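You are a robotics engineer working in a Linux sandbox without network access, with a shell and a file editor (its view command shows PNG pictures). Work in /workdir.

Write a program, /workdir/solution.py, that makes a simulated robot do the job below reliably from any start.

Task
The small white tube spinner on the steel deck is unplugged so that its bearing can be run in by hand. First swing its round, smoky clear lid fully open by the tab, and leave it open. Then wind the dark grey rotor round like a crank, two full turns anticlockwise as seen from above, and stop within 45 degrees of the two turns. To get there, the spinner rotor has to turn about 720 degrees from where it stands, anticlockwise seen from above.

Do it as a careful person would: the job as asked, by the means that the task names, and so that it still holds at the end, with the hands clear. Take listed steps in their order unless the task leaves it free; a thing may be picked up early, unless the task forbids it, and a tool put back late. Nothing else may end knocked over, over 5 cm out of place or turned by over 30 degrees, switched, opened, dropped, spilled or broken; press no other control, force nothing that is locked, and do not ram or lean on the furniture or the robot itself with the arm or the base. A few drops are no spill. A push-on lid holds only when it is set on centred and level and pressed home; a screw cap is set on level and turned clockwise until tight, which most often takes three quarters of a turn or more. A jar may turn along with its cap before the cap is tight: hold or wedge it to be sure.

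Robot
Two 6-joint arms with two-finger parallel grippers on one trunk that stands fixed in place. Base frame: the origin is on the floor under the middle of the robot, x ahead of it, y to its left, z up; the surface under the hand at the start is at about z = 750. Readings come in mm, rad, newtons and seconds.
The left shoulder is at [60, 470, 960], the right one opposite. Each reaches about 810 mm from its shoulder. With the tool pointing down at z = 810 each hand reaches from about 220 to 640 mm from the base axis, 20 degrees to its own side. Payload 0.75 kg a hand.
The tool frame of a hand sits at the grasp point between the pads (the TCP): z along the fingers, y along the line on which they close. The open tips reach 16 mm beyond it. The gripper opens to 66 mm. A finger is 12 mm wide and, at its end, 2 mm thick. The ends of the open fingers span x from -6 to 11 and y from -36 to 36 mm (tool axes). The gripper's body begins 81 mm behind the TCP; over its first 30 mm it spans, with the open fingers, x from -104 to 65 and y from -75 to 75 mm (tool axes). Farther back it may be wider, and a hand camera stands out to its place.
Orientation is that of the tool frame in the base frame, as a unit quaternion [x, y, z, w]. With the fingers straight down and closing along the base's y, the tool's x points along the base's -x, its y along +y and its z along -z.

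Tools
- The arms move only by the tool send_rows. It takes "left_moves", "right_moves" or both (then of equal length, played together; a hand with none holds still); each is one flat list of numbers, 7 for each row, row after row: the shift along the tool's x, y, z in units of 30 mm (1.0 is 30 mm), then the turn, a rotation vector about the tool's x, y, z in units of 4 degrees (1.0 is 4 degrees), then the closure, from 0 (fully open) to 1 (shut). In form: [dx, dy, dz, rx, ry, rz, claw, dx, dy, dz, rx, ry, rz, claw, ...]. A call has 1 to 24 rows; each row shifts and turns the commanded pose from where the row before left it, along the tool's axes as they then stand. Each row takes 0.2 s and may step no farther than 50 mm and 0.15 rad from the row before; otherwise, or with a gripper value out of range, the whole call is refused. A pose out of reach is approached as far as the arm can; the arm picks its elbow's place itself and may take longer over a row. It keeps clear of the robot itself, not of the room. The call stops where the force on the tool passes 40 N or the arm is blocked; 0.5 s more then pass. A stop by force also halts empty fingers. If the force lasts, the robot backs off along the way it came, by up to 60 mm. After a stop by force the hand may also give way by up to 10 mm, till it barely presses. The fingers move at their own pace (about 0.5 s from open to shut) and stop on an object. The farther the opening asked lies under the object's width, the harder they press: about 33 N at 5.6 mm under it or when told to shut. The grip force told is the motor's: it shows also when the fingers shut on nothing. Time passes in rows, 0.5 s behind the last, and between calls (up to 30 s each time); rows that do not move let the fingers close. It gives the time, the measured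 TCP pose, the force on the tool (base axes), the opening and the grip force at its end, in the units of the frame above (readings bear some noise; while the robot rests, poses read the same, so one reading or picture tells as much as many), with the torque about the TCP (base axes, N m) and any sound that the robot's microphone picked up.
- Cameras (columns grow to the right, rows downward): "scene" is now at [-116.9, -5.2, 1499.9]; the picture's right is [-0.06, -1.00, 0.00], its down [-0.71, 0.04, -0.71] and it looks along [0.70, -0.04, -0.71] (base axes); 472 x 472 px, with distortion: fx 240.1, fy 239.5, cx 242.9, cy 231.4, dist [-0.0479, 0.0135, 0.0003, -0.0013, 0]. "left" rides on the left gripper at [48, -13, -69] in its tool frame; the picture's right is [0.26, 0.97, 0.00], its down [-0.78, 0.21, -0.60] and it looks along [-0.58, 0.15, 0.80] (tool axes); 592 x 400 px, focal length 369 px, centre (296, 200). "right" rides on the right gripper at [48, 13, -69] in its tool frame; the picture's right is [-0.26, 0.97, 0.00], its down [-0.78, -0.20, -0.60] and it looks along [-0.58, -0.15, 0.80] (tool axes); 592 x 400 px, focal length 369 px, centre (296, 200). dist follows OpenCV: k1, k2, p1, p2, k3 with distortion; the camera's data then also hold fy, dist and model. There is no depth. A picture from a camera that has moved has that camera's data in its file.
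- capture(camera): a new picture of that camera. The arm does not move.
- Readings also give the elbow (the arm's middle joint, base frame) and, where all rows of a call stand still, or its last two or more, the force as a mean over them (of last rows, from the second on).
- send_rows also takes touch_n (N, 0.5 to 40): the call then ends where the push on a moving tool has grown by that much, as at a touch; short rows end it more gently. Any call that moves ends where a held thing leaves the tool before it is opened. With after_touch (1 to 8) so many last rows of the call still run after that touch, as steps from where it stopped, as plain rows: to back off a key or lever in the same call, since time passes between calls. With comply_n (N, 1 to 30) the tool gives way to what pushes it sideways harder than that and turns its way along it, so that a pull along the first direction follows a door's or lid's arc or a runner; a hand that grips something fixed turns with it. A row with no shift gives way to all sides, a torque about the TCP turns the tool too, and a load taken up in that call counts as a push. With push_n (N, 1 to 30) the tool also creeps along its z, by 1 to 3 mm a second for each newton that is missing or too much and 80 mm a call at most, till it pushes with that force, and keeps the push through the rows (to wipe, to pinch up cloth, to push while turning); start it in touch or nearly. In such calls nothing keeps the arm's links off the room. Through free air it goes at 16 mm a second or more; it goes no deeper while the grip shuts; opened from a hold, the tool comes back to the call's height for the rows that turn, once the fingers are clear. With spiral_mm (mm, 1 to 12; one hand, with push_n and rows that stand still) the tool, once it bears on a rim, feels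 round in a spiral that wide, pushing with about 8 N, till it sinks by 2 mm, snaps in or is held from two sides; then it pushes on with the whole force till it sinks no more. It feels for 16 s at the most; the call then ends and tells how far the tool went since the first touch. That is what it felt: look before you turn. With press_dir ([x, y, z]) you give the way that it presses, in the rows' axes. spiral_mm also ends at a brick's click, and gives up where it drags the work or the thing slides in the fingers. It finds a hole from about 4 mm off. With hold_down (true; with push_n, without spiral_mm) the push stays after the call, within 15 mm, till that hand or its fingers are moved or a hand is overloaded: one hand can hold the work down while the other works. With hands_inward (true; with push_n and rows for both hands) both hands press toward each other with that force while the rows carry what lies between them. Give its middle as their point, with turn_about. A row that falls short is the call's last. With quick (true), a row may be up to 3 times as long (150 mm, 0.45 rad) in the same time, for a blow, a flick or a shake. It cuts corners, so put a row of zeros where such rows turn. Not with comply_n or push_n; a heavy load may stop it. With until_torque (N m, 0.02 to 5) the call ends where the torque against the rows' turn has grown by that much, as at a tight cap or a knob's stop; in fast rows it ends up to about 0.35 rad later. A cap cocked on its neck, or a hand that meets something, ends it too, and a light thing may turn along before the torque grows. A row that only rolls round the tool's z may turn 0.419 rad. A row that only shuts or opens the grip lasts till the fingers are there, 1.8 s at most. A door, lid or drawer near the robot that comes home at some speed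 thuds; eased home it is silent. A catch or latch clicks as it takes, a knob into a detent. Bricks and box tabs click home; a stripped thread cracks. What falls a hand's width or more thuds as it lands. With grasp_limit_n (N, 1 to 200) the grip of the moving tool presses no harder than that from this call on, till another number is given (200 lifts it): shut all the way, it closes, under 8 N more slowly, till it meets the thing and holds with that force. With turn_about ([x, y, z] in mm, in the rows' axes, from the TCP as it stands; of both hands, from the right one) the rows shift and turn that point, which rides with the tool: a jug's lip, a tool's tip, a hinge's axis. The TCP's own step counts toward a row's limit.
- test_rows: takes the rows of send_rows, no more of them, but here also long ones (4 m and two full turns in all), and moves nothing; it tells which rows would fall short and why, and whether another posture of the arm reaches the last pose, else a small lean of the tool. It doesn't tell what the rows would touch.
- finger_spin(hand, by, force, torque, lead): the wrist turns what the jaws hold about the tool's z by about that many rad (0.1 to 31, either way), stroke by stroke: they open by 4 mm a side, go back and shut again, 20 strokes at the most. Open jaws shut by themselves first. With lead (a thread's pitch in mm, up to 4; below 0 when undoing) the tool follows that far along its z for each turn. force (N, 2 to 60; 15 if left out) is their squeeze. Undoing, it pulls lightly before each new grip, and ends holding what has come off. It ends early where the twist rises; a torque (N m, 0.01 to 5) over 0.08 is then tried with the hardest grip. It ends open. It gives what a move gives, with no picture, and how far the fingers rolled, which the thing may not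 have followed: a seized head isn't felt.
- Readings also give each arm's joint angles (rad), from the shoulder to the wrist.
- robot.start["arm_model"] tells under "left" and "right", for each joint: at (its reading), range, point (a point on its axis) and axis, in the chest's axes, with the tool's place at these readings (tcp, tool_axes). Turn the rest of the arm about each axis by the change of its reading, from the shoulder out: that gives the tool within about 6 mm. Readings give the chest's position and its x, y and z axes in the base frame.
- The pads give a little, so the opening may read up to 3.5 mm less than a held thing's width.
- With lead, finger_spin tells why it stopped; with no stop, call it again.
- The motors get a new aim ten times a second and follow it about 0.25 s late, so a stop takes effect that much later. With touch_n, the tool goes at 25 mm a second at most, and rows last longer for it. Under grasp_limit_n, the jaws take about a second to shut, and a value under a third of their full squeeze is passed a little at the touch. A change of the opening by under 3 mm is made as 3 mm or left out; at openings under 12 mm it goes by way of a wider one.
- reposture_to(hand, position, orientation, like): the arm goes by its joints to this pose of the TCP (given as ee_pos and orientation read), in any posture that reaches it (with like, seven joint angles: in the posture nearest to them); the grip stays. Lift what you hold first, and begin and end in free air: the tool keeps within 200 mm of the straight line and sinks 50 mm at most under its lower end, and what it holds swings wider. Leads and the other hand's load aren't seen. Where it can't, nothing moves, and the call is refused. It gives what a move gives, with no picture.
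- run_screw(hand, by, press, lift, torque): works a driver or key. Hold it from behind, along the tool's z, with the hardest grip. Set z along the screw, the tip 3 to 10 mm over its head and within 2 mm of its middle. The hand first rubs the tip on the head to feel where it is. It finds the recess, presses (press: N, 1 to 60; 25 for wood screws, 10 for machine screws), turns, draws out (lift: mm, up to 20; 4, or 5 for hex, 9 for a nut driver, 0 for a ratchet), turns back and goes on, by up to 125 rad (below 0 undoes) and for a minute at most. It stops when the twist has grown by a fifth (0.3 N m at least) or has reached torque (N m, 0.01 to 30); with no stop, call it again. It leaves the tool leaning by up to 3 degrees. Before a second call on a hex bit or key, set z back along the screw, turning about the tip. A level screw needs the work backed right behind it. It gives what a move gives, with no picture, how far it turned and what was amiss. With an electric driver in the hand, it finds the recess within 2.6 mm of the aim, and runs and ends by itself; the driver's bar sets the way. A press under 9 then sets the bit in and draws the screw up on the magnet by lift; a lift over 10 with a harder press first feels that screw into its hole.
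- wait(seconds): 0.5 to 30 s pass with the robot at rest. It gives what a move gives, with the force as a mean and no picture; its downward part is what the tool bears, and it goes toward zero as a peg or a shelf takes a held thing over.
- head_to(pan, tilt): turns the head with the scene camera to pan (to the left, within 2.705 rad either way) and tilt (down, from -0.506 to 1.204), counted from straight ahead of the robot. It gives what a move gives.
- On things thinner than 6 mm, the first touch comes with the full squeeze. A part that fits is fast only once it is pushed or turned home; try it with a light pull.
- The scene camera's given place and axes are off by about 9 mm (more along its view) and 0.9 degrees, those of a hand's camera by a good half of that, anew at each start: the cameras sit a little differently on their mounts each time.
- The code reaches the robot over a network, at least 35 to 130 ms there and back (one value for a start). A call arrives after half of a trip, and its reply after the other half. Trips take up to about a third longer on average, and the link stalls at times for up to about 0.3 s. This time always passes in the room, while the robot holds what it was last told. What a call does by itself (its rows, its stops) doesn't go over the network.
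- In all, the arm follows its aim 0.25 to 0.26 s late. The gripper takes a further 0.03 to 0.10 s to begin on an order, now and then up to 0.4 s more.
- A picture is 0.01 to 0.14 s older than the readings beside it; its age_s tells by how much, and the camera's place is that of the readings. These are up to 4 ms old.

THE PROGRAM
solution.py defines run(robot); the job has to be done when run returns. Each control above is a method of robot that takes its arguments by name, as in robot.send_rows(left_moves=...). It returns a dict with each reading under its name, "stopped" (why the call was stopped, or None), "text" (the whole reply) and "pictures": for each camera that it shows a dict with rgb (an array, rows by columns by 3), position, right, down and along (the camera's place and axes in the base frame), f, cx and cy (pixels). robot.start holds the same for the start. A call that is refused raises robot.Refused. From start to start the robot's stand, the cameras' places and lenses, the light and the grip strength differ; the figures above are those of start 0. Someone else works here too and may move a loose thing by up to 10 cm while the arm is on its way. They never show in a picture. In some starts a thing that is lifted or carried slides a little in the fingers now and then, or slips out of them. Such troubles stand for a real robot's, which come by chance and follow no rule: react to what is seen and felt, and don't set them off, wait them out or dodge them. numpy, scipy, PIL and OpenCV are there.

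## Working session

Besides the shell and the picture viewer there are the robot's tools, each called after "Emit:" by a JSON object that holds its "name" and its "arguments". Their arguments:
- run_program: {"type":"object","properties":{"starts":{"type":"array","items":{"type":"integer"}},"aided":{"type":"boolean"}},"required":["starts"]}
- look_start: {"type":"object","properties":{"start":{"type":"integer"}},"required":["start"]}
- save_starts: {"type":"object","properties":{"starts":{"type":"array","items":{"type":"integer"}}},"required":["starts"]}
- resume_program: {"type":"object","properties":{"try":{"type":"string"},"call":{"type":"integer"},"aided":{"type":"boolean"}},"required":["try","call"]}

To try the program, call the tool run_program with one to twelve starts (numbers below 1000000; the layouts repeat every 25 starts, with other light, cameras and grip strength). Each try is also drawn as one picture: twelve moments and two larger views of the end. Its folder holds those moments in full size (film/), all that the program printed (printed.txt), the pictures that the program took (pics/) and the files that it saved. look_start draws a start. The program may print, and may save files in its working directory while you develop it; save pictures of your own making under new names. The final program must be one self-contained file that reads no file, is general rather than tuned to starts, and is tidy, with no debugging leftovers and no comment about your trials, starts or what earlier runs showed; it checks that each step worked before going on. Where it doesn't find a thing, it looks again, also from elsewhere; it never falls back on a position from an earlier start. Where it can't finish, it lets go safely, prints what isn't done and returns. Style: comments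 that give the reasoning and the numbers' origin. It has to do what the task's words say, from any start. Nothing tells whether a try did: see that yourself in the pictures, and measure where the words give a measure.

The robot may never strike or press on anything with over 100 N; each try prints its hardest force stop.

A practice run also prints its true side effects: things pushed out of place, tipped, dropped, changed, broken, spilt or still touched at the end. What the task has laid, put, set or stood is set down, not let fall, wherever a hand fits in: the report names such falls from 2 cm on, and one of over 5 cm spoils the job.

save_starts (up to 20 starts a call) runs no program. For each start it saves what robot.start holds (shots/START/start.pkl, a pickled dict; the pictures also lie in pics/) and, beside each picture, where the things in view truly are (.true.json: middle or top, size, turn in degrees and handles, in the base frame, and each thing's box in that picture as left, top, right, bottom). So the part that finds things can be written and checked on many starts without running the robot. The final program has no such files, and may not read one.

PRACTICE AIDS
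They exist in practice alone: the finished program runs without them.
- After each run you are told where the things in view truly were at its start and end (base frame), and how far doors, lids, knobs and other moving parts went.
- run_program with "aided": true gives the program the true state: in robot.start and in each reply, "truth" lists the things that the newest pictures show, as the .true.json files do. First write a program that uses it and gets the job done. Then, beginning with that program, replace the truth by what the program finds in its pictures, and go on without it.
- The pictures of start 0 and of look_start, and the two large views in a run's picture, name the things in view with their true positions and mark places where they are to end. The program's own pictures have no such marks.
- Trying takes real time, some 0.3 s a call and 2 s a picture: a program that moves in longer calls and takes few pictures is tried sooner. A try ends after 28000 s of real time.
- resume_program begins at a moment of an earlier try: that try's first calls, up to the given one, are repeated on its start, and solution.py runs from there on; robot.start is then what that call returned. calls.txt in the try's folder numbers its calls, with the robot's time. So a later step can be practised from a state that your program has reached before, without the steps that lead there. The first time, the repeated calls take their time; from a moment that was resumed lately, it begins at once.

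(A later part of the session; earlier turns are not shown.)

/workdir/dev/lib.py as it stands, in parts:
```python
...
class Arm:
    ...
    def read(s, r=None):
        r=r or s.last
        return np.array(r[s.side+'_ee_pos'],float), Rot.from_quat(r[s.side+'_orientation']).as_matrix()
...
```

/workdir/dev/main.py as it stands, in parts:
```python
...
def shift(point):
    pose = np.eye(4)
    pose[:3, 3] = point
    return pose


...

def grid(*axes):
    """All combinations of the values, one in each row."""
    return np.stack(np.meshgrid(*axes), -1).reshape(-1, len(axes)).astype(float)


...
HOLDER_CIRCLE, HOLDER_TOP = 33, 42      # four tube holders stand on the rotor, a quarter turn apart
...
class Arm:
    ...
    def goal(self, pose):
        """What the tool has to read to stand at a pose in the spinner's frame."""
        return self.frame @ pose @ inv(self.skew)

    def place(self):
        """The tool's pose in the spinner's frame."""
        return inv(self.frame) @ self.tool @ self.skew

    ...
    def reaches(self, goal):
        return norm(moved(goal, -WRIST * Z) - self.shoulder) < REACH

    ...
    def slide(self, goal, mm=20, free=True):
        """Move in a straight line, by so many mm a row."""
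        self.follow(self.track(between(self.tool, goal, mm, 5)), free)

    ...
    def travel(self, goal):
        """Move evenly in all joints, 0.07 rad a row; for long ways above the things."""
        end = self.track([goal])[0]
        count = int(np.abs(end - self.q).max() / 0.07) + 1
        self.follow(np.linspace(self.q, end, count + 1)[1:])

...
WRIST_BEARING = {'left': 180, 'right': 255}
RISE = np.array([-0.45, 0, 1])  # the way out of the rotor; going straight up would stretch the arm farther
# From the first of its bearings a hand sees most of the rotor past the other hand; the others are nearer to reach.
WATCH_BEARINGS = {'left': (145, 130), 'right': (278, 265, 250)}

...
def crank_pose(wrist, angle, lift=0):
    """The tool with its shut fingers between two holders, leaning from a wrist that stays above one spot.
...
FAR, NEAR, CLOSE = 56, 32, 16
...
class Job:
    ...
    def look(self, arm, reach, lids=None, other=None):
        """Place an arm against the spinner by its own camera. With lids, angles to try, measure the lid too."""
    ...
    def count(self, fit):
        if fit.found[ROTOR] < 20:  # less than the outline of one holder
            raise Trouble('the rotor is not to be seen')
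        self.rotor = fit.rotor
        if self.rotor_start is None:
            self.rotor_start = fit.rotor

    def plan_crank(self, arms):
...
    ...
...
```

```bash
        """Choose the arm that reaches all round the rotor with the least lean, and its wrist's spot."""
        for farther in range(0, 81, 5):
            for arm in arms:
                wrist = CRANK_WRIST + farther * heading(WRIST_BEARING[arm.side])
                if all(arm.reaches(arm.goal(crank_pose(wrist, angle))) for angle in range(0, 360, 45)):
                    return arm, wrist
        raise Trouble('the rotor is out of reach')

    def wind_rotor(self):
        for eye in self.arms:
            self.watch(eye)
        if abs(self.to_go()) > 15:  # a third of what the task allows
            arm, wrist = self.plan_crank(self.arms)
            eye = next(other for other in self.arms if other is not arm)
            self.crank(arm, eye, wrist)
            arm.park()
            self.inspect(eye, CLOSE)
        if abs(self.to_go()) > 15:
            raise Trouble('the rotor has moved on the way out')
        self.done = True

    def crank(self, arm, eye, wrist):
        """Walk the shut fingers round between two holders till the other hand's camera has counted the turns."""
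        def circle(start, end, lift=0):
            angles = np.linspace(start, end, int(abs(end - start) / 5.5) + 2)[1:]  # 4 mm a row at most
            return arm.track([arm.goal(crank_pose(wrist, angle, lift)) for angle in angles])

        # The fingers go into the middle of the gap under the wrist, where the hand stands most upright.
        near = np.degrees(np.arctan2(wrist[1], wrist[0]))
        angle = near + (self.rotor - near) % 90 - 45
        arm.travel(arm.goal(crank_pose(wrist, near, 150)))
        self.look(arm, NEAR)
        try:
            # A round in the air teaches the joints' leads and places the arm from the near side and both flanks;
            # from the far side the rotor is out of the picture.
            arm.slide(arm.goal(crank_pose(wrist, angle, 60)))
            centres = []
            for gone in range(45, 361, 45):
                arm.follow(circle(angle + gone - 45, angle + gone, 60))
                if gone in (90, 270, 360):
                    self.look(arm, CLOSE)
                    centres.append(arm.frame[:3, 3])
            arm.frame[:3, 3] = np.mean(centres, 0)
            arm.grip(0)
            arm.slide(arm.goal(crank_pose(wrist, angle, 20)), 8)
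            arm.slide(arm.goal(crank_pose(wrist, angle)), 4, free=False)
            stand, offset = eye.frame[:3, 3], self.rotor - angle
            while abs(self.to_go()) > 4:
                # The camera reads the rotor after each 30 degrees, against a guess of half that. Whether the
                # rotor has followed or not, the guess is far nearer than the 45 that would cost a quarter turn.
                step = np.clip(self.to_go(), -30, 30) / 2
                for _ in range(2):
                    arm.follow(circle(angle, angle + step), free=False)
                    angle += step
                    self.rotor += step / 2
                    if arm.torque > 1:  # N m; twice what the joints' friction shows
                        raise Trouble('the fingers are wedged in the rotor')
                fit = self.look(eye, CLOSE, other=arm)
                if abs(fit.rotor - angle - offset) > 45:
                    raise Trouble('the fingers have slipped over a tube holder')
                self.count(fit)
                if norm((eye.frame[:3, 3] - stand)[:2]) > 6:  # more than the fingers' play
                    raise Trouble('the spinner has shifted')
        finally:
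            arm.slide(shift((195 - arm.place()[2, 3]) * RISE) @ arm.tool, 10)  # to above the open lid


def run(robot):
    job, setbacks = Job(robot), 0
    # Each step backs its hand off when it fails; the next try starts from a new look at the deck.
    while not job.done and setbacks < SETBACKS:
        try:
            job.survey()
            if job.lid_is_open:
                job.wind_rotor()
            else:
                job.open_lid()
        except (Trouble, robot.Refused) as trouble:
            setbacks += 1
            print(f'Backing off: {trouble}.')
    for arm in job.arms:
        try:
            arm.park()
        except (Trouble, robot.Refused) as trouble:
            print(f'The {arm.side} hand is not parked: {trouble}.')
    if job.done:
        print(f'Done: the lid is fully open and the rotor is wound by {WINDING - job.to_go():.0f} degrees.')
    else:
        lid = '' if job.lid_is_open else 'the lid is not fully open and '
        print(f'Not done: {lid}the rotor has {job.to_go():.0f} degrees to go.')
EOF
python3 - <<'EOF'
d=open('/workdir/dev/dbg.py').read()
a=d.index("_refine = View.refine"); b=d.index("_look = Job.look")
d=d[:a]+'''_init = View.__init__
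def init(self, picture):
    _init(self, picture); self.rgb = picture['rgb']
View.__init__ = init
def show(view, fit, screens):
    edges = view.edges(spinner_parts(fit.lid, fit.rotor), fit.pose, screens)
    if fit.support > 0 and view.size[0] < 900:
        found = view.nearest_edges(edges, 1)[2]
        im = ((view.rgb / 255.) ** .75 * 255).astype('uint8').copy()
        for u, k in zip(edges.pixels, found): cv2.circle(im, tuple(int(round(x)) for x in u), 1, (0, 255, 0) if k else (255, 0, 0), -1)
        cv2.putText(im, f'{len(CALLS)} s{fit.support:.2f} lid{fit.lid:.1f} rot{fit.rotor:.0f}', (4, 36), 0, .55, (255, 255, 0), 2)
        Image.fromarray(im).save(f'fit_{len(CALLS):03d}.jpg', quality=88)
    FITS.append((len(CALLS), fit._asdict(), screens, True))
    say(f'#{len(CALLS)} fit s={fit.support:.2f}', fit.found, np.bincount(edges.group, minlength=3), f'lid {fit.lid:.1f} rotor {fit.rotor:.1f}', true_text())
NEAR_LOG = []
_find_near = find_near
def find_near(view, *a):
    fit = _find_near(view, *a); NEAR_LOG.append((len(CALLS), a, fit._asdict())); show(view, fit, a[1]); return fit
_find_on_deck = find_on_deck
def find_on_deck(view, *a):
    fit = _find_on_deck(view, *a); show(view, fit, []); return fit
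'''+d[b:]
d=d.replace("pickle.dump(NEAR, ","pickle.dump(NEAR_LOG, ")
open('/workdir/dev/dbg.py','w').write(d)
EOF
cat > t_plan.py <<'EOF'
import pickle,sys
from main import *
np.set_printoptions(precision=2,suppress=True,linewidth=200)
class R: start=pickle.load(open('/workdir/shots/1/start.pkl','rb'))
job=Job(R); print([a.mount is not None for a in job.arms])
def show(arm,goal,name):
    q0=arm.q; q=arm.track([goal])[0]; P=np.array([arm.forward(k)[0][:3,3] for k in np.linspace(q0,q,9)])-arm.frame[:3,3]
    if len(sys.argv)>1: print(' ',name,arm.side,q,'stretch %.0f'%norm(moved(goal, -WRIST * Z) - arm.shoulder),'path',P[[0,2,4,6,8]].round().astype(int).tolist())
    elif norm(moved(goal, -WRIST * Z) - arm.shoulder)>585: print('   !!',name,arm.side,'stretch %.0f'%norm(moved(goal, -WRIST * Z) - arm.shoulder))
    arm.q=q
def park():
    for arm in job.arms: arm.q=arm.track([pointing((280,260*np.sign(arm.shoulder[1]),1070),-Z,-X)])[0]
for C in [(500,0),(450,50),(450,100)]+([] if len(sys.argv)>1 else [(520,-30),(550,-60),(500,-100),(450,200),(380,-50),(350,50),(350,100),(400,0),(550,50),(550,100),(520,170),(570,70),(600,0),(380,170)]):
  try:
    for arm in job.arms: arm.frame=shift((*C,812))
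    job.lid=0; print(C)
    while job.lid<101:
        park()
        arm,grip,end=job.plan_swing(); print(' swing',arm.side,'slant %.0f'%np.degrees(np.arcsin(grip[1,2])),end)
        show(arm,arm.goal(LID_VIEW),'look')
        show(arm,arm.goal(lid_swing(job.lid)@grip),'grip'); show(arm,arm.goal(lid_swing(end)@grip),'end');show(arm,arm.goal(lid_swing(end)@grip@shift(-100*Z)),'back')
        job.lid=end
    park()
    for eye in job.arms:
        for b in WATCH_BEARINGS[eye.side]:
            g=eye.goal(watch_camera(b) @ inv(eye.mount))
            if eye.reaches(g) and eye.solve(g,eye.q) is not None: show(eye,g,'eye'); print(' eye',eye.side,b); break
        else: print('   !! no view',eye.side)
    arm,w=job.plan_crank(job.arms); print(' crank',arm.side,w); near=np.degrees(np.arctan2(w[1],w[0]))
    show(arm,arm.goal(crank_pose(w,near,150)),'hover')
    for a in (0,180): show(arm,arm.goal(crank_pose(w,near+a,60)),'crank60')
    for a in (0,90,180,270): show(arm,arm.goal(crank_pose(w,near+a)),'crank')
  except Trouble as e: print('   !!',e)
EOF
python3 t_plan.py v | cut -c1-190; python3 t_plan.py | tr '\n' ' ' | sed 's/(/\n(/g'; awk 'length>120' main.py; cat main.py dbg.py > ../solution.py
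```

```text
[True, True]
(500, 0)
 swing left slant -15 100
  look left [ 1.31  0.6   1.44 -1.38  0.92 -2.32] stretch 491 path [[-220, 260, 258], [-156, 220, 227], [-112, 153, 205], [-102, 58, 181], [-140, -50, 145]]
  grip left [ 1.13  1.13  1.01 -2.    1.   -2.45] stretch 557 path [[-140, -50, 145], [-103, -63, 128], [-70, -73, 108], [-40, -78, 85], [-14, -79, 60]]
  end left [ 0.96  0.7   1.86 -2.19  1.5  -0.3 ] stretch 409 path [[-14, -79, 60], [-1, -23, 76], [3, 34, 95], [-1, 92, 117], [-14, 149, 140]]
  back left [ 1.18  0.71  2.02 -1.98  1.67 -0.21] stretch 371 path [[-14, 149, 140], [-38, 145, 131], [-62, 143, 124], [-87, 143, 119], [-110, 144, 114]]
 swing left slant 5 106.5
  look left [ 1.31  0.6   1.44 -1.38  0.92 -2.32] stretch 491 path [[-220, 260, 258], [-156, 220, 227], [-112, 153, 205], [-102, 58, 181], [-140, -50, 145]]
  grip left [ 0.95  0.5   1.93 -2.03  1.11 -0.45] stretch 391 path [[-140, -50, 145], [-94, 2, 141], [-58, 53, 139], [-31, 102, 138], [-14, 148, 137]]
  end left [ 0.93  0.5   1.99 -2.09  1.12 -0.27] stretch 378 path [[-14, 148, 137], [-14, 152, 134], [-14, 156, 132], [-14, 159, 129], [-14, 163, 127]]
  back left [ 1.17  0.38  2.2  -1.89  1.28 -0.25] stretch 326 path [[-14, 163, 127], [-40, 160, 129], [-65, 159, 131], [-90, 161, 133], [-113, 165, 135]]
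  eye left [ 0.98  0.13  1.88 -0.23  0.74  0.24] stretch 404 path [[-220, 260, 258], [-195, 225, 224], [-176, 190, 192], [-165, 153, 160], [-164, 115, 130]]
 eye left 145
  eye right [ 0.35  0.59  1.14  0.44  1.34 -1.71] stretch 539 path [[-220, -260, 258], [-164, -228, 240], [-101, -208, 213], [-35, -202, 179], [30, -211, 137]]
 eye right 278
 crank right [-63.88 -49.49   0.  ]
  hover right [ 0.94  0.64  0.79 -0.06  1.5   0.27] stretch 580 path [[30, -211, 137], [7, -159, 148], [-22, -110, 162], [-55, -64, 179], [-94, -21, 199]]
  crank60 right [ 0.88  0.76  0.87 -0.05  1.29  0.22] stretch 572 path [[-94, -21, 199], [-83, -19, 177], [-73, -19, 154], [-63, -19, 132], [-54, -21, 109]]
  crank60 right [ 0.88  0.78  0.95 -0.17  0.82  0.29] stretch 563 path [[-54, -21, 109], [-38, -10, 106], [-24, 1, 105], [-10, 11, 106], [1, 22, 108]]
  crank right [ 0.84  0.89  0.83 -0.04  1.2   0.19] stretch 576 path [[1, 22, 108], [-4, 11, 91], [-10, 1, 75], [-18, -10, 61], [-27, -21, 49]]
  crank right [ 0.84  0.91  0.86 -0.29  1.02  0.25] stretch 573 path [[-27, -21, 49], [-14, -23, 48], [-1, -25, 47], [11, -26, 47], [22, -27, 48]]
  crank right [ 0.84  0.92  0.88 -0.15  0.75  0.26] stretch 571 path [[22, -27, 48], [24, -14, 47], [25, -1, 46], [27, 11, 47], [28, 22, 48]]
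  crank right [0.84 0.91 0.86 0.13 0.95 0.17] stretch 573 path [[28, 22, 48], [17, 23, 47], [5, 24, 46], [-7, 26, 47], [-21, 28, 48]]
(450, 50)
 swing left slant 5 100
  look left [ 1.39  0.42  1.75 -1.44  0.96 -2.15] stretch 433 path [[-170, 210, 258], [-123, 184, 220], [-91, 130, 197], [-92, 47, 177], [-140, -50, 145]]
  grip left [ 1.24  1.11  1.06 -1.71  1.37 -2.53] stretch 551 path [[-140, -50, 145], [-104, -69, 130], [-70, -80, 110], [-39, -82, 87], [-14, -77, 60]]
  end left [ 0.99  0.36  2.22 -2.05  1.19 -0.32] stretch 322 path [[-14, -77, 60], [4, -34, 90], [10, 20, 114], [5, 81, 130], [-14, 148, 137]]
  back left [ 1.29  0.25  2.38 -1.79  1.35 -0.32] stretch 279 path [[-14, 148, 137], [-40, 145, 139], [-65, 144, 141], [-90, 146, 143], [-113, 150, 145]]
 swing left slant 5 106.5
  look left [ 1.39  0.42  1.75 -1.44  0.96 -2.15] stretch 433 path [[-170, 210, 258], [-123, 184, 220], [-91, 130, 197], [-92, 47, 177], [-140, -50, 145]]
  grip left [ 0.99  0.36  2.22 -2.05  1.19 -0.32] stretch 322 path [[-140, -50, 145], [-93, 1, 141], [-56, 52, 139], [-30, 102, 138], [-14, 148, 137]]
  end left [ 0.96  0.37  2.27 -2.11  1.2  -0.14] stretch 308 path [[-14, 148, 137], [-14, 152, 134], [-14, 156, 132], [-14, 159, 129], [-14, 163, 127]]
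  back left [ 1.27  0.26  2.44 -1.83  1.36 -0.14] stretch 262 path [[-14, 163, 127], [-40, 159, 129], [-65, 159, 131], [-90, 161, 133], [-113, 165, 135]]
  eye left [ 1.02 -0.08  2.14 -0.27  0.7   0.32] stretch 342 path [[-170, 210, 258], [-157, 186, 222], [-151, 163, 188], [-153, 139, 158], [-164, 115, 130]]
 eye left 145
  eye right [ 0.48  0.49  1.31  0.44  1.22 -1.62] stretch 515 path [[-170, -310, 258], [-126, -273, 236], [-77, -243, 209], [-24, -222, 176], [30, -211, 137]]
 eye right 278
 crank left [-60. -35.   0.]
  hover left [ 1.04  0.65  0.77 -0.16  1.72  1.54] stretch 581 path [[-164, 115, 130], [-133, 70, 156], [-111, 32, 177], [-99, 2, 191], [-97, -17, 199]]
  crank60 left [ 0.98  0.75  0.89 -0.16  1.49  1.52] stretch 569 path [[-97, -17, 199], [-86, -19, 176], [-75, -19, 154], [-65, -18, 131], [-56, -17, 109]]
  crank60 left [ 0.98  0.76  0.96 -0.55  1.41  1.59] stretch 562 path [[-56, -17, 109], [-40, -7, 106], [-25, 2, 105], [-10, 11, 106], [4, 18, 108]]
  crank left [ 0.94  0.87  0.88 -0.16  1.38  1.49] stretch 571 path [[4, 18, 108], [-4, 10, 91], [-12, 2, 75], [-20, -7, 61], [-29, -17, 49]]
  crank left [ 0.94  0.88  0.9  -0.35  1.16  1.61] stretch 569 path [[-29, -17, 49], [-16, -20, 47], [-4, -23, 47], [8, -26, 47], [19, -29, 48]]
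  crank left [ 0.94  0.89  0.92 -0.56  1.31  1.61] stretch 567 path [[19, -29, 48], [22, -17, 47], [25, -5, 46], [28, 7, 47], [31, 18, 48]]
  crank left [ 0.94  0.88  0.9  -0.36  1.52  1.48] stretch 569 path [[31, 18, 48], [20, 22, 47], [8, 26, 47], [-4, 28, 47], [-16, 31, 48]]
(450, 100)
 swing left slant 5 100
  look left [ 1.37  0.3   1.96 -1.51  0.94 -2.04] stretch 384 path [[-170, 160, 258], [-127, 148, 217], [-96, 108, 194], [-95, 37, 176], [-140, -50, 145]]
  grip left [ 1.21  0.97  1.37 -1.77  1.37 -2.35] stretch 504 path [[-140, -50, 145], [-104, -66, 130], [-70, -76, 111], [-40, -80, 87], [-14, -77, 60]]
  end left [ 0.89  0.29  2.37 -2.17  1.19 -0.22] stretch 281 path [[-14, -77, 60], [5, -28, 91], [12, 27, 115], [6, 86, 130], [-14, 148, 137]]
  back left [ 1.23  0.16  2.55 -1.86  1.35 -0.24] stretch 231 path [[-14, 148, 137], [-40, 144, 139], [-65, 143, 141], [-90, 145, 143], [-113, 150, 145]]
 swing left slant 5 106.5
  look left [ 1.37  0.3   1.96 -1.51  0.94 -2.04] stretch 384 path [[-170, 160, 258], [-127, 148, 217], [-96, 108, 194], [-95, 37, 176], [-140, -50, 145]]
  grip left [ 0.89  0.29  2.37 -2.17  1.19 -0.22] stretch 281 path [[-140, -50, 145], [-91, 1, 142], [-54, 53, 140], [-29, 102, 139], [-14, 148, 137]]
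  end left [ 0.85  0.3   2.42 -2.24  1.21 -0.04] stretch 269 path [[-14, 148, 137], [-14, 152, 134], [-14, 156, 132], [-14, 159, 129], [-14, 163, 127]]
  back left [ 1.2   0.17  2.61 -1.92  1.36 -0.04] stretch 214 path [[-14, 163, 127], [-40, 159, 129], [-66, 158, 131], [-90, 160, 133], [-113, 165, 135]]
  eye left [ 0.92 -0.21  2.28 -0.21  0.67  0.19] stretch 306 path [[-170, 160, 258], [-160, 147, 221], [-155, 135, 187], [-156, 125, 157], [-164, 115, 130]]
 eye left 145
  eye right [ 0.57  0.58  1.15  0.42  1.24 -1.51] stretch 539 path [[-170, -360, 258], [-123, -312, 240], [-73, -270, 213], [-22, -235, 179], [30, -211, 137]]
 eye right 278
 crank left [-60. -35.   0.]
  hover left [ 0.99  0.45  1.12 -0.16  1.57  1.52] stretch 543 path [[-164, 115, 130], [-136, 76, 154], [-116, 41, 174], [-102, 9, 189], [-97, -17, 199]]
  crank60 left [ 0.92  0.57  1.21 -0.17  1.35  1.48] stretch 530 path [[-97, -17, 199], [-85, -19, 176], [-75, -19, 154], [-65, -18, 131], [-56, -17, 109]]
  crank60 left [ 0.92  0.6   1.25 -0.56  1.27  1.62] stretch 523 path [[-56, -17, 109], [-40, -7, 106], [-25, 3, 105], [-10, 11, 106], [4, 18, 108]]
  crank left [ 0.88  0.7   1.19 -0.17  1.23  1.46] stretch 532 path [[4, 18, 108], [-4, 11, 91], [-12, 2, 75], [-21, -7, 61], [-29, -17, 49]]
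  crank left [ 0.88  0.71  1.21 -0.37  1.01  1.61] stretch 530 path [[-29, -17, 49], [-16, -19, 47], [-4, -22, 47], [8, -26, 47], [19, -29, 48]]
  crank left [ 0.88  0.73  1.22 -0.59  1.16  1.64] stretch 528 path [[19, -29, 48], [22, -17, 47], [25, -5, 46], [28, 7, 46], [31, 18, 48]]
  crank left [ 0.88  0.71  1.21 -0.38  1.36  1.48] stretch 530 path [[31, 18, 48], [20, 22, 47], [8, 26, 47], [-4, 29, 47], [-16, 31, 48]]
[True, True] 
(500, 0)  swing left slant -15 100  swing left slant 5 106.5  eye left 145  eye right 278  crank right [-63.88 -49.49   0.  ] 
(450, 50)  swing left slant 5 100  swing left slant 5 106.5  eye left 145  eye right 278  crank left [-60. -35.   0.] 
(450, 100)  swing left slant 5 100  swing left slant 5 106.5  eye left 145  eye right 278  crank left [-60. -35.   0.] 
(520, -30)  swing right slant 5 70  swing left slant 5 100  swing left slant 5 106.5  eye left 145  eye right 278  crank right [-61.29 -39.83   0.  ] 
(550, -60)  swing right slant 5 80  swing left slant 5 100  swing left slant 5 106.5  eye left 145  eye right 278  crank right [-62.59 -44.66   0.  ] 
(500, -100)  swing right slant 5 100  swing left slant 5 106.5    !! look left stretch 588  eye left 145  eye right 278  crank right [-60. -35.   0.] 
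(450, 200)  swing left slant 5 100  swing left slant 5 106.5  eye left 145  eye right 265  crank left [-60. -35.   0.] 
(380, -50)  swing left slant -15 100  swing left slant 5 106.5  eye left 145  eye right 278  crank right [-60. -35.   0.] 
(350, 50)  swing left slant 5 100  swing left slant 5 106.5  eye left 145  eye right 278  crank left [-60. -35.   0.] 
(350, 100)  swing left slant 5 100  swing left slant 5 106.5  eye left 145  eye right 278  crank left [-60. -35.   0.] 
(400, 0)  swing left slant -5 100  swing left slant 5 106.5  eye left 145  eye right 278  crank right [-60. -35.   0.] 
(550, 50)  swing left slant -5 100  swing left slant 5 106.5  eye left 145  eye right 265    !! the rotor is out of reach 
(550, 100)  swing left slant 5 100  swing left slant 5 106.5  eye left 145  eye right 265  crank left [-95. -35.   0.] 
(520, 170)  swing left slant 5 100  swing left slant 5 106.5  eye left 145  eye right 250  crank left [-60. -35.   0.] 
(570, 70)  swing left slant -5 100  swing left slant 5 106.5  eye left 145  eye right 265  crank left [-140.  -35.    0.] 
(600, 0)  swing right slant 5 40  swing left slant -5 100  swing left slant 5 106.5  eye left 145  eye right 265    !! the rotor is out of reach 
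(380, 170)  swing left slant 5 100  swing left slant 5 106.5  eye left 145  eye right 278  crank left [-60. -35.   0.] 
```

```bash
cd /workdir/dev && python3 - <<'EOF'
s=open('main.py').read()
def rep(a,b,n=1):
    global s
    assert s.count(a)==n,(a,s.count(a))
    s=s.replace(a,b)
rep("""                if all(arm.reaches(arm.goal(crank_pose(wrist, angle))) for angle in range(0, 360, 45)):
                    return arm, wrist""","""                poses = [crank_pose(wrist, angle, lift) for angle, lift in grid(range(0, 360, 45), (0, HOVER))]
                if all(arm.reaches(arm.goal(pose)) for pose in poses):
                    return arm, wrist""")
rep("""RISE = np.array([-0.45, 0, 1])  # the way out of the rotor; going straight up would stretch the arm farther
""","""RISE = np.array([-0.45, 0, 1])  # the way out of the rotor; going straight up would stretch the arm farther
HOVER = 150  # lifted by this much, the fingers are above the open lid
""")
rep("""            arm, wrist = self.plan_crank(self.arms)
            eye = next(other for other in self.arms if other is not arm)
            self.crank(arm, eye, wrist)
""","""            arm, wrist = self.plan_crank(self.arms)
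            eye = next(other for other in self.arms if other is not arm)
            arm.travel(arm.goal(crank_pose(wrist, bearing_of(wrist), HOVER)))
            self.look(arm, NEAR)
            _, wrist = self.plan_crank([arm])  # again, by the readings in this posture
            self.crank(arm, eye, wrist)
""")
rep("""        near = np.degrees(np.arctan2(wrist[1], wrist[0]))
        angle = near + (self.rotor - near) % 90 - 45
        arm.travel(arm.goal(crank_pose(wrist, near, 150)))
        self.look(arm, NEAR)
""","""        angle = bearing_of(wrist) + (self.rotor - bearing_of(wrist)) % 90 - 45
""")
rep("""def grid(*axes):""","""def bearing_of(point):
    return np.degrees(np.arctan2(point[1], point[0]))


def grid(*axes):""")
rep("""            arm.slide(shift((195 - arm.place()[2, 3]) * RISE) @ arm.tool, 10)  # to above the open lid
""","""            arm.slide(shift((HOLDER_TOP + HOVER - arm.place()[2, 3]) * RISE) @ arm.tool, 10)
""")
open('main.py','w').write(s)
EOF
python3 t_plan.py | tr '\n' ' ' | sed 's/(/\n(/g' | sed 's/swing.*eye left/../'; awk 'length>120' main.py; cat main.py dbg.py > ../solution.py
```

```text
[True, True] 
(500, 0)  .. 145  eye right 278  crank right [-65.18 -54.32   0.  ] 
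(450, 50)  .. 145  eye right 278  crank left [-70. -35.   0.] 
(450, 100)  .. 145  eye right 278  crank left [-60. -35.   0.] 
(520, -30)  .. 145  eye right 278  crank right [-62.59 -44.66   0.  ] 
(550, -60)  .. 145  eye right 278  crank right [-62.59 -44.66   0.  ] 
(500, -100)  .. 145  eye right 278  crank right [-60. -35.   0.] 
(450, 200)  .. 145  eye right 265  crank left [-60. -35.   0.] 
(380, -50)  .. 145  eye right 278  crank right [-60. -35.   0.] 
(350, 50)  .. 145  eye right 278  crank left [-60. -35.   0.] 
(350, 100)  .. 145  eye right 278  crank left [-60. -35.   0.] 
(400, 0)  .. 145  eye right 278  crank right [-60. -35.   0.] 
(550, 50)  .. 145  eye right 265    !! the rotor is out of reach 
(550, 100)  .. 145  eye right 265  crank left [-95. -35.   0.] 
(520, 170)  .. 145  eye right 250  crank left [-60. -35.   0.] 
(570, 70)  .. 145  eye right 265  crank left [-140.  -35.    0.] 
(600, 0)  .. 145  eye right 265    !! the rotor is out of reach 
(380, 170)  .. 145  eye right 278  crank left [-60. -35.   0.] 
```

Emit:
{"name": "run_program", "arguments": {"starts": [3,4,6,13,14,9], "aided": true}}

```text
start 3: the program ran to its end; ended at 215 s after 144 calls; force stops 0; side effects: none; picture: runs/010_start3/film.png
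truly, at the start (base frame, mm): spinner lid middle [500.0, -3.0, 861.0], turned to -0.0 degrees (shut 0.0, open 105.0); spinner rotor middle [500.0, 0.0, 825.0], turned to 0.0 degrees (shut 0.0, open 360.0); tube spinner cord middle [450.0, 160.0, 764.0]; tube spinner plug middle [440.0, 250.0, 769.0], turned -84.0 degrees; spin button middle [540.0, -98.0, 819.0], slid to -0.0 (shut 0.0, open 3.0); tube spinner middle [500.0, -25.0, 781.0], turned -90.0 degrees; tube cap middle [616.0, -161.0, 797.0], turned -112.0 degrees
truly, at the end (base frame, mm): spinner lid middle [499.0, 130.0, 873.0], turned to 105.0 degrees (shut 0.0, open 105.0); spinner rotor middle [500.0, 0.0, 825.0], turned to 723.0 degrees (shut 0.0, open 360.0); tube spinner plug middle [440.0, 250.0, 769.0], turned -84.0 degrees; tube spinner cord middle [450.0, 160.0, 764.0]; spin button middle [540.0, -98.0, 819.0], slid to -0.0 (shut 0.0, open 3.0); mixer platform hood middle [586.0, 481.0, 872.0], turned to -0.0 degrees (shut 0.0, open 140.0); tube cap middle [607.0, -353.0, 797.0], turned -120.0 degrees; tube spinner middle [500.0, -25.0, 781.0], turned -90.0 degrees; tube cap middle [620.0, -251.0, 797.0], turned -75.0 degrees; tube cap middle [616.0, -161.0, 797.0], turned -112.0 degrees
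truly, parts that move: spinner lid turns from 0 (shut) to 105 (open) degrees: -0 at the start, -0 to 105 on the way, 105 at the end; spinner rotor turns from 0 (shut) to 360 (open) degrees: 0 at the start, 0 to 723 on the way, 723 at the end; spin button slides from 0 (shut) to 3 (open) mm: -0 at the start, -0 to -0 on the way, -0 at the end; mixer start button slides from 0 (shut) to 3 (open) mm: -0 at the start, -0 to -0 on the way, -0 at the end; mixer platform hood turns from 0 (shut) to 140 (open) degrees: -0 at the start, -0 to -0 on the way, -0 at the end; vortexer mode dial turns from 0 (shut) to 90 (open) degrees: 0 at the start, 0 to 0 on the way, 0 at the end; vortexer cup slides from 0 (shut) to 3 (open) mm: -0 at the start, -0 to -0 on the way, -0 at the end; mixer platform slides from -5 (shut) to 5 (open) mm: 0 at the start, 0 to 0 on the way, 0 at the end
Done: the lid is fully open and the rotor is wound by 722 degrees.

start 4: the program ran to its end; ended at 299 s after 180 calls; force stops 0; side effects: none; picture: runs/010_start4/film.png
truly, at the start (base frame, mm): spinner lid middle [450.0, 97.0, 861.0], turned to -0.0 degrees (shut 0.0, open 105.0); spinner rotor middle [450.0, 100.0, 825.0], turned to 0.0 degrees (shut 0.0, open 360.0); spin button middle [490.0, 2.0, 819.0], slid to -0.0 (shut 0.0, open 3.0); tube spinner middle [450.0, 75.0, 781.0], turned -90.0 degrees; tube spinner plug middle [390.0, 350.0, 769.0], turned -84.0 degrees; tube spinner cord middle [400.0, 260.0, 764.0]; tube cap middle [566.0, -61.0, 797.0], turned -112.0 degrees; sample tube middle [566.0, -61.0, 775.0], turned -112.0 degrees; tube cap middle [570.0, -151.0, 797.0], turned -75.0 degrees; tube cap middle [603.0, -78.0, 797.0], turned -90.0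 degrees; sample tube middle [570.0, -151.0, 775.0], turned -75.0 degrees; tube cap middle [620.0, -59.0, 797.0], turned -88.0 degrees; mixer start button middle [540.0, 470.0, 807.0], slid to -0.0 (shut 0.0, open 3.0); sample tube middle [603.0, -78.0, 775.0], turned -90.0 degrees; tube cap middle [621.0, -95.0, 797.0], turned -101.0 degrees; tube cap middle [622.0, -113.0, 797.0], turned -64.0 degrees
truly, at the end (base frame, mm): spinner lid middle [440.0, 232.0, 873.0], turned to 105.0 degrees (shut 0.0, open 105.0); spinner rotor middle [446.0, 103.0, 825.0], turned to 724.0 degrees (shut 0.0, open 360.0); tube spinner cord middle [393.0, 263.0, 764.0]; tube spinner plug middle [390.0, 351.0, 769.0], turned -85.0 degrees; tube spinner middle [447.0, 78.0, 781.0], turned -88.0 degrees; tube cap middle [557.0, -253.0, 797.0], turned -120.0 degrees; sample tube middle [557.0, -253.0, 775.0], turned -120.0 degrees; spin button middle [490.0, 6.0, 819.0], slid to -0.0 (shut 0.0, open 3.0); tube cap middle [570.0, -151.0, 797.0], turned -75.0 degrees; tube cap middle [611.0, -258.0, 797.0], turned -83.0 degrees; sample tube middle [570.0, -151.0, 775.0], turned -75.0 degrees; tube cap middle [603.0, -347.0, 797.0], turned -96.0 degrees; tube rack middle [580.0, -300.0, 763.0], turned -95.0 degrees; tube cap middle [566.0, -61.0, 797.0], turned -112.0 degrees; expired sample tube middle [611.0, -258.0, 775.0], turned -83.0 degrees; sample tube middle [603.0, -347.0, 775.0], turned -96.0 degrees
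truly, parts that move: spinner lid turns from 0 (shut) to 105 (open) degrees: -0 at the start, -0 to 105 on the way, 105 at the end; spinner rotor turns from 0 (shut) to 360 (open) degrees: 0 at the start, 0 to 724 on the way, 724 at the end; spin button slides from 0 (shut) to 3 (open) mm: -0 at the start, -0 to -0 on the way, -0 at the end; mixer start button slides from 0 (shut) to 3 (open) mm: -0 at the start, -0 to -0 on the way, -0 at the end; vortexer mode dial turns from 0 (shut) to 90 (open) degrees: 0 at the start, 0 to 0 on the way, 0 at the end; vortexer cup slides from 0 (shut) to 3 (open) mm: -0 at the start, -0 to -0 on the way, -0 at the end; mixer platform hood turns from 0 (shut) to 140 (open) degrees: -0 at the start, -0 to -0 on the way, -0 at the end; mixer platform slides from -5 (shut) to 5 (open) mm: 0 at the start, 0 to 0 on the way, 0 at the end
Backing off: the lid stands at 99 degrees.
Done: the lid is fully open and the rotor is wound by 723 degrees.

start 6: the program ran to its end; ended at 321 s after 206 calls; force stops 0; side effects: none; picture: runs/010_start6/film.png
truly, at the start (base frame, mm): spinner lid middle [500.0, -3.0, 861.0], turned to -0.0 degrees (shut 0.0, open 105.0); spinner rotor middle [500.0, 0.0, 825.0], turned to 0.0 degrees (shut 0.0, open 360.0); spin button middle [540.0, -98.0, 819.0], slid to -0.0 (shut 0.0, open 3.0); tube spinner middle [500.0, -25.0, 781.0], turned -90.0 degrees; tube spinner cord middle [450.0, 160.0, 764.0]; tube spinner plug middle [440.0, 250.0, 769.0], turned -84.0 degrees; tube cap middle [616.0, -162.0, 797.0], turned -112.0 degrees
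truly, at the end (base frame, mm): spinner lid middle [500.0, 130.0, 873.0], turned to 105.0 degrees (shut 0.0, open 105.0); spinner rotor middle [500.0, 0.0, 825.0], turned to 722.5 degrees (shut 0.0, open 360.0); tube spinner plug middle [440.0, 250.0, 769.0], turned -84.0 degrees; tube spinner cord middle [450.0, 160.0, 764.0]; spin button middle [540.0, -98.0, 819.0], slid to -0.0 (shut 0.0, open 3.0); mixer platform hood middle [586.0, 481.0, 872.0], turned to -0.0 degrees (shut 0.0, open 140.0); tube spinner middle [500.0, -25.0, 781.0], turned -90.0 degrees; tube cap middle [607.0, -353.0, 797.0], turned -120.0 degrees; tube cap middle [620.0, -251.0, 797.0], turned -75.0 degrees; tube cap middle [616.0, -162.0, 797.0], turned -112.0 degrees
truly, parts that move: spinner lid turns from 0 (shut) to 105 (open) degrees: -0 at the start, -0 to 105 on the way, 105 at the end; spinner rotor turns from 0 (shut) to 360 (open) degrees: 0 at the start, 0 to 724.5 on the way, 722.5 at the end; spin button slides from 0 (shut) to 3 (open) mm: -0 at the start, -0 to -0 on the way, -0 at the end; mixer start button slides from 0 (shut) to 3 (open) mm: -0 at the start, -0 to -0 on the way, -0 at the end; mixer platform hood turns from 0 (shut) to 140 (open) degrees: -0 at the start, -0 to -0 on the way, -0 at the end; vortexer mode dial turns from 0 (shut) to 90 (open) degrees: 0 at the start, 0 to 0 on the way, 0 at the end; vortexer cup slides from 0 (shut) to 3 (open) mm: -0 at the start, -0 to -0 on the way, -0 at the end; mixer platform slides from -5 (shut) to 5 (open) mm: 0 at the start, 0 to 0 on the way, 0 at the end
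Backing off: the lid stands at 100 degrees.
Done: the lid is fully open and the rotor is wound by 722 degrees.

start 13: the program ran to its end; ended at 228 s after 147 calls; force stops 0; side effects: none; picture: runs/010_start13/film.png
truly, at the start (base frame, mm): spinner lid middle [450.0, 47.0, 861.0], turned to -0.0 degrees (shut 0.0, open 105.0); spinner rotor middle [450.0, 50.0, 825.0], turned to 0.0 degrees (shut 0.0, open 360.0); spin button middle [490.0, -48.0, 819.0], slid to -0.0 (shut 0.0, open 3.0); tube spinner cord middle [400.0, 210.0, 764.0]; tube spinner plug middle [390.0, 300.0, 769.0], turned -84.0 degrees; tube spinner middle [450.0, 25.0, 781.0], turned -90.0 degrees; tube cap middle [566.0, -112.0, 797.0], turned -112.0 degrees; sample tube middle [566.0, -112.0, 775.0], turned -112.0 degrees; tube cap middle [570.0, -201.0, 797.0], turned -75.0 degrees; tube cap middle [603.0, -128.0, 797.0], turned -90.0 degrees; sample tube middle [570.0, -201.0, 775.0], turned -75.0 degrees; tube cap middle [620.0, -109.0, 797.0], turned -88.0 degrees; vortexer mode dial middle [632.0, 42.0, 817.0], turned to 0.0 degrees (shut 0.0, open 90.0); sample tube middle [603.0, -128.0, 775.0], turned -90.0 degrees; tube cap middle [621.0, -145.0, 797.0], turned -101.0 degrees; tube cap middle [557.0, -303.0, 797.0], turned -120.0 degrees
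truly, at the end (base frame, mm): spinner lid middle [449.0, 180.0, 873.0], turned to 105.0 degrees (shut 0.0, open 105.0); spinner rotor middle [450.0, 50.0, 825.0], turned to 721.7 degrees (shut 0.0, open 360.0); tube spinner plug middle [390.0, 300.0, 769.0], turned -84.0 degrees; tube spinner cord middle [399.0, 210.0, 764.0]; spin button middle [490.0, -48.0, 819.0], slid to -0.0 (shut 0.0, open 3.0); tube cap middle [557.0, -303.0, 797.0], turned -120.0 degrees; tube spinner middle [450.0, 25.0, 781.0], turned -90.0 degrees; tube cap middle [570.0, -201.0, 797.0], turned -75.0 degrees; sample tube middle [557.0, -303.0, 775.0], turned -120.0 degrees; mixer platform hood middle [536.0, 531.0, 872.0], turned to -0.0 degrees (shut 0.0, open 140.0); sample tube middle [570.0, -201.0, 775.0], turned -75.0 degrees; tube cap middle [566.0, -112.0, 797.0], turned -112.0 degrees; tube cap middle [611.0, -308.0, 797.0], turned -83.0 degrees; sample tube middle [566.0, -112.0, 775.0], turned -112.0 degrees; tube rack middle [580.0, -350.0, 763.0], turned -95.0 degrees
truly, parts that move: spinner lid turns from 0 (shut) to 105 (open) degrees: -0 at the start, -0 to 105 on the way, 105 at the end; spinner rotor turns from 0 (shut) to 360 (open) degrees: 0 at the start, 0 to 721.7 on the way, 721.7 at the end; spin button slides from 0 (shut) to 3 (open) mm: -0 at the start, -0 to -0 on the way, -0 at the end; vortexer mode dial turns from 0 (shut) to 90 (open) degrees: 0 at the start, 0 to 0 on the way, 0 at the end; mixer platform hood turns from 0 (shut) to 140 (open) degrees: -0 at the start, -0 to -0 on the way, -0 at the end; vortexer cup slides from 0 (shut) to 3 (open) mm: -0 at the start, -0 to -0 on the way, -0 at the end; mixer platform slides from -5 (shut) to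 5 (open) mm: 0 at the start, 0 to 0 on the way, 0 at the end; cell main switch turns from 0 (shut) to 90 (open) degrees: 90 at the start, 90 to 90 on the way, 90 at the end
Done: the lid is fully open and the rotor is wound by 722 degrees.

start 14: the program ran to its end; ended at 236 s after 147 calls; force stops 0; side effects: none; picture: runs/010_start14/film.png
truly, at the start (base frame, mm): spinner lid middle [450.0, 47.0, 861.0], turned to -0.0 degrees (shut 0.0, open 105.0); spinner rotor middle [450.0, 50.0, 825.0], turned to 0.0 degrees (shut 0.0, open 360.0); spin button middle [490.0, -48.0, 819.0], slid to -0.0 (shut 0.0, open 3.0); tube spinner middle [450.0, 25.0, 781.0], turned -90.0 degrees; tube spinner cord middle [400.0, 210.0, 764.0]; tube spinner plug middle [390.0, 300.0, 769.0], turned -84.0 degrees; tube cap middle [566.0, -111.0, 797.0], turned -112.0 degrees; sample tube middle [566.0, -111.0, 775.0], turned -112.0 degrees; tube cap middle [570.0, -201.0, 797.0], turned -75.0 degrees; tube cap middle [603.0, -128.0, 797.0], turned -90.0 degrees; sample tube middle [570.0, -201.0, 775.0], turned -75.0 degrees; tube cap middle [620.0, -109.0, 797.0], turned -88.0 degrees; sample tube middle [603.0, -128.0, 775.0], turned -90.0 degrees; tube cap middle [621.0, -145.0, 797.0], turned -101.0 degrees; tube cap middle [622.0, -163.0, 797.0], turned -64.0 degrees; vortexer mode dial middle [632.0, 42.0, 817.0], turned to 0.0 degrees (shut 0.0, open 90.0)
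truly, at the end (base frame, mm): spinner lid middle [448.0, 180.0, 873.0], turned to 105.0 degrees (shut 0.0, open 105.0); spinner rotor middle [449.0, 51.0, 825.0], turned to 719.4 degrees (shut 0.0, open 360.0); tube spinner plug middle [390.0, 300.0, 769.0], turned -84.0 degrees; tube spinner cord middle [398.0, 211.0, 764.0]; tube cap middle [557.0, -303.0, 797.0], turned -120.0 degrees; spin button middle [490.0, -47.0, 819.0], slid to -0.0 (shut 0.0, open 3.0); tube spinner middle [449.0, 26.0, 781.0], turned -89.0 degrees; tube cap middle [570.0, -201.0, 797.0], turned -75.0 degrees; sample tube middle [557.0, -303.0, 775.0], turned -120.0 degrees; mixer platform hood middle [536.0, 531.0, 872.0], turned to -0.0 degrees (shut 0.0, open 140.0); sample tube middle [570.0, -201.0, 775.0], turned -75.0 degrees; tube cap middle [611.0, -308.0, 797.0], turned -83.0 degrees; tube rack middle [580.0, -350.0, 763.0], turned -95.0 degrees; tube cap middle [603.0, -397.0, 797.0], turned -96.0 degrees
truly, parts that move: spinner lid turns from 0 (shut) to 105 (open) degrees: -0 at the start, -0 to 105 on the way, 105 at the end; spinner rotor turns from 0 (shut) to 360 (open) degrees: 0 at the start, 0 to 719.4 on the way, 719.4 at the end; spin button slides from 0 (shut) to 3 (open) mm: -0 at the start, -0 to -0 on the way, -0 at the end; vortexer mode dial turns from 0 (shut) to 90 (open) degrees: 0 at the start, 0 to 0 on the way, 0 at the end; mixer platform hood turns from 0 (shut) to 140 (open) degrees: -0 at the start, -0 to -0 on the way, -0 at the end; vortexer cup slides from 0 (shut) to 3 (open) mm: -0 at the start, -0 to -0 on the way, -0 at the end; mixer platform slides from -5 (shut) to 5 (open) mm: 0 at the start, 0 to 0 on the way, 0 at the end; cell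 main switch turns from 0 (shut) to 90 (open) degrees: 90 at the start, 90 to 90 on the way, 90 at the end
Done: the lid is fully open and the rotor is wound by 719 degrees.

start 9: the program ran to its end; ended at 311 s after 179 calls; force stops 0; side effects: none; picture: runs/010_start9/film.png
truly, at the start (base frame, mm): spinner lid middle [450.0, 97.0, 861.0], turned to -0.0 degrees (shut 0.0, open 105.0); spinner rotor middle [450.0, 100.0, 825.0], turned to 0.0 degrees (shut 0.0, open 360.0); tube spinner plug middle [390.0, 350.0, 769.0], turned -84.0 degrees; tube spinner cord middle [400.0, 260.0, 764.0]; spin button middle [490.0, 2.0, 819.0], slid to -0.0 (shut 0.0, open 3.0); tube spinner middle [450.0, 75.0, 781.0], turned -90.0 degrees; mixer start button middle [540.0, 470.0, 807.0], slid to -0.0 (shut 0.0, open 3.0); tube cap middle [566.0, -62.0, 797.0], turned -112.0 degrees; mixer platform hood middle [536.0, 581.0, 872.0], turned to -0.0 degrees (shut 0.0, open 140.0); sample tube middle [566.0, -62.0, 775.0], turned -112.0 degrees; tube cap middle [570.0, -151.0, 797.0], turned -75.0 degrees; tube cap middle [603.0, -78.0, 797.0], turned -90.0 degrees; tube cap middle [620.0, -59.0, 797.0], turned -88.0 degrees; sample tube middle [570.0, -151.0, 775.0], turned -75.0 degrees; sample tube middle [603.0, -78.0, 775.0], turned -90.0 degrees; vortexer mode dial middle [632.0, 92.0, 817.0], turned to 0.0 degrees (shut 0.0, open 90.0)
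truly, at the end (base frame, mm): spinner lid middle [450.0, 229.0, 873.0], turned to 104.7 degrees (shut 0.0, open 105.0); spinner rotor middle [450.0, 100.0, 825.0], turned to 720.9 degrees (shut 0.0, open 360.0); tube spinner plug middle [390.0, 350.0, 769.0], turned -84.0 degrees; tube spinner cord middle [400.0, 260.0, 764.0]; tube spinner middle [450.0, 75.0, 781.0], turned -90.0 degrees; tube cap middle [557.0, -253.0, 797.0], turned -120.0 degrees; sample tube middle [557.0, -253.0, 775.0], turned -120.0 degrees; tube cap middle [570.0, -151.0, 797.0], turned -75.0 degrees; spin button middle [490.0, 2.0, 819.0], slid to -0.0 (shut 0.0, open 3.0); tube cap middle [611.0, -258.0, 797.0], turned -83.0 degrees; sample tube middle [570.0, -151.0, 775.0], turned -75.0 degrees; tube cap middle [603.0, -347.0, 797.0], turned -96.0 degrees; tube rack middle [580.0, -300.0, 763.0], turned -95.0 degrees; tube cap middle [566.0, -62.0, 797.0], turned -112.0 degrees; expired sample tube middle [611.0, -258.0, 775.0], turned -83.0 degrees; sample tube middle [603.0, -347.0, 775.0], turned -96.0 degrees
truly, parts that move: spinner lid turns from 0 (shut) to 105 (open) degrees: -0 at the start, -0 to 105 on the way, 104.7 at the end; spinner rotor turns from 0 (shut) to 360 (open) degrees: 0 at the start, 0 to 720.9 on the way, 720.9 at the end; spin button slides from 0 (shut) to 3 (open) mm: -0 at the start, -0 to -0 on the way, -0 at the end; mixer start button slides from 0 (shut) to 3 (open) mm: -0 at the start, -0 to -0 on the way, -0 at the end; mixer platform hood turns from 0 (shut) to 140 (open) degrees: -0 at the start, -0 to -0 on the way, -0 at the end; vortexer mode dial turns from 0 (shut) to 90 (open) degrees: 0 at the start, 0 to 0 on the way, 0 at the end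; vortexer cup slides from 0 (shut) to 3 (open) mm: -0 at the start, -0 to -0 on the way, -0 at the end; mixer platform slides from -5 (shut) to 5 (open) mm: 0 at the start, 0 to 0 on the way, 0 at the end
Backing off: the lid stands at 101 degrees.
Done: the lid is fully open and the rotor is wound by 721 degrees.
```

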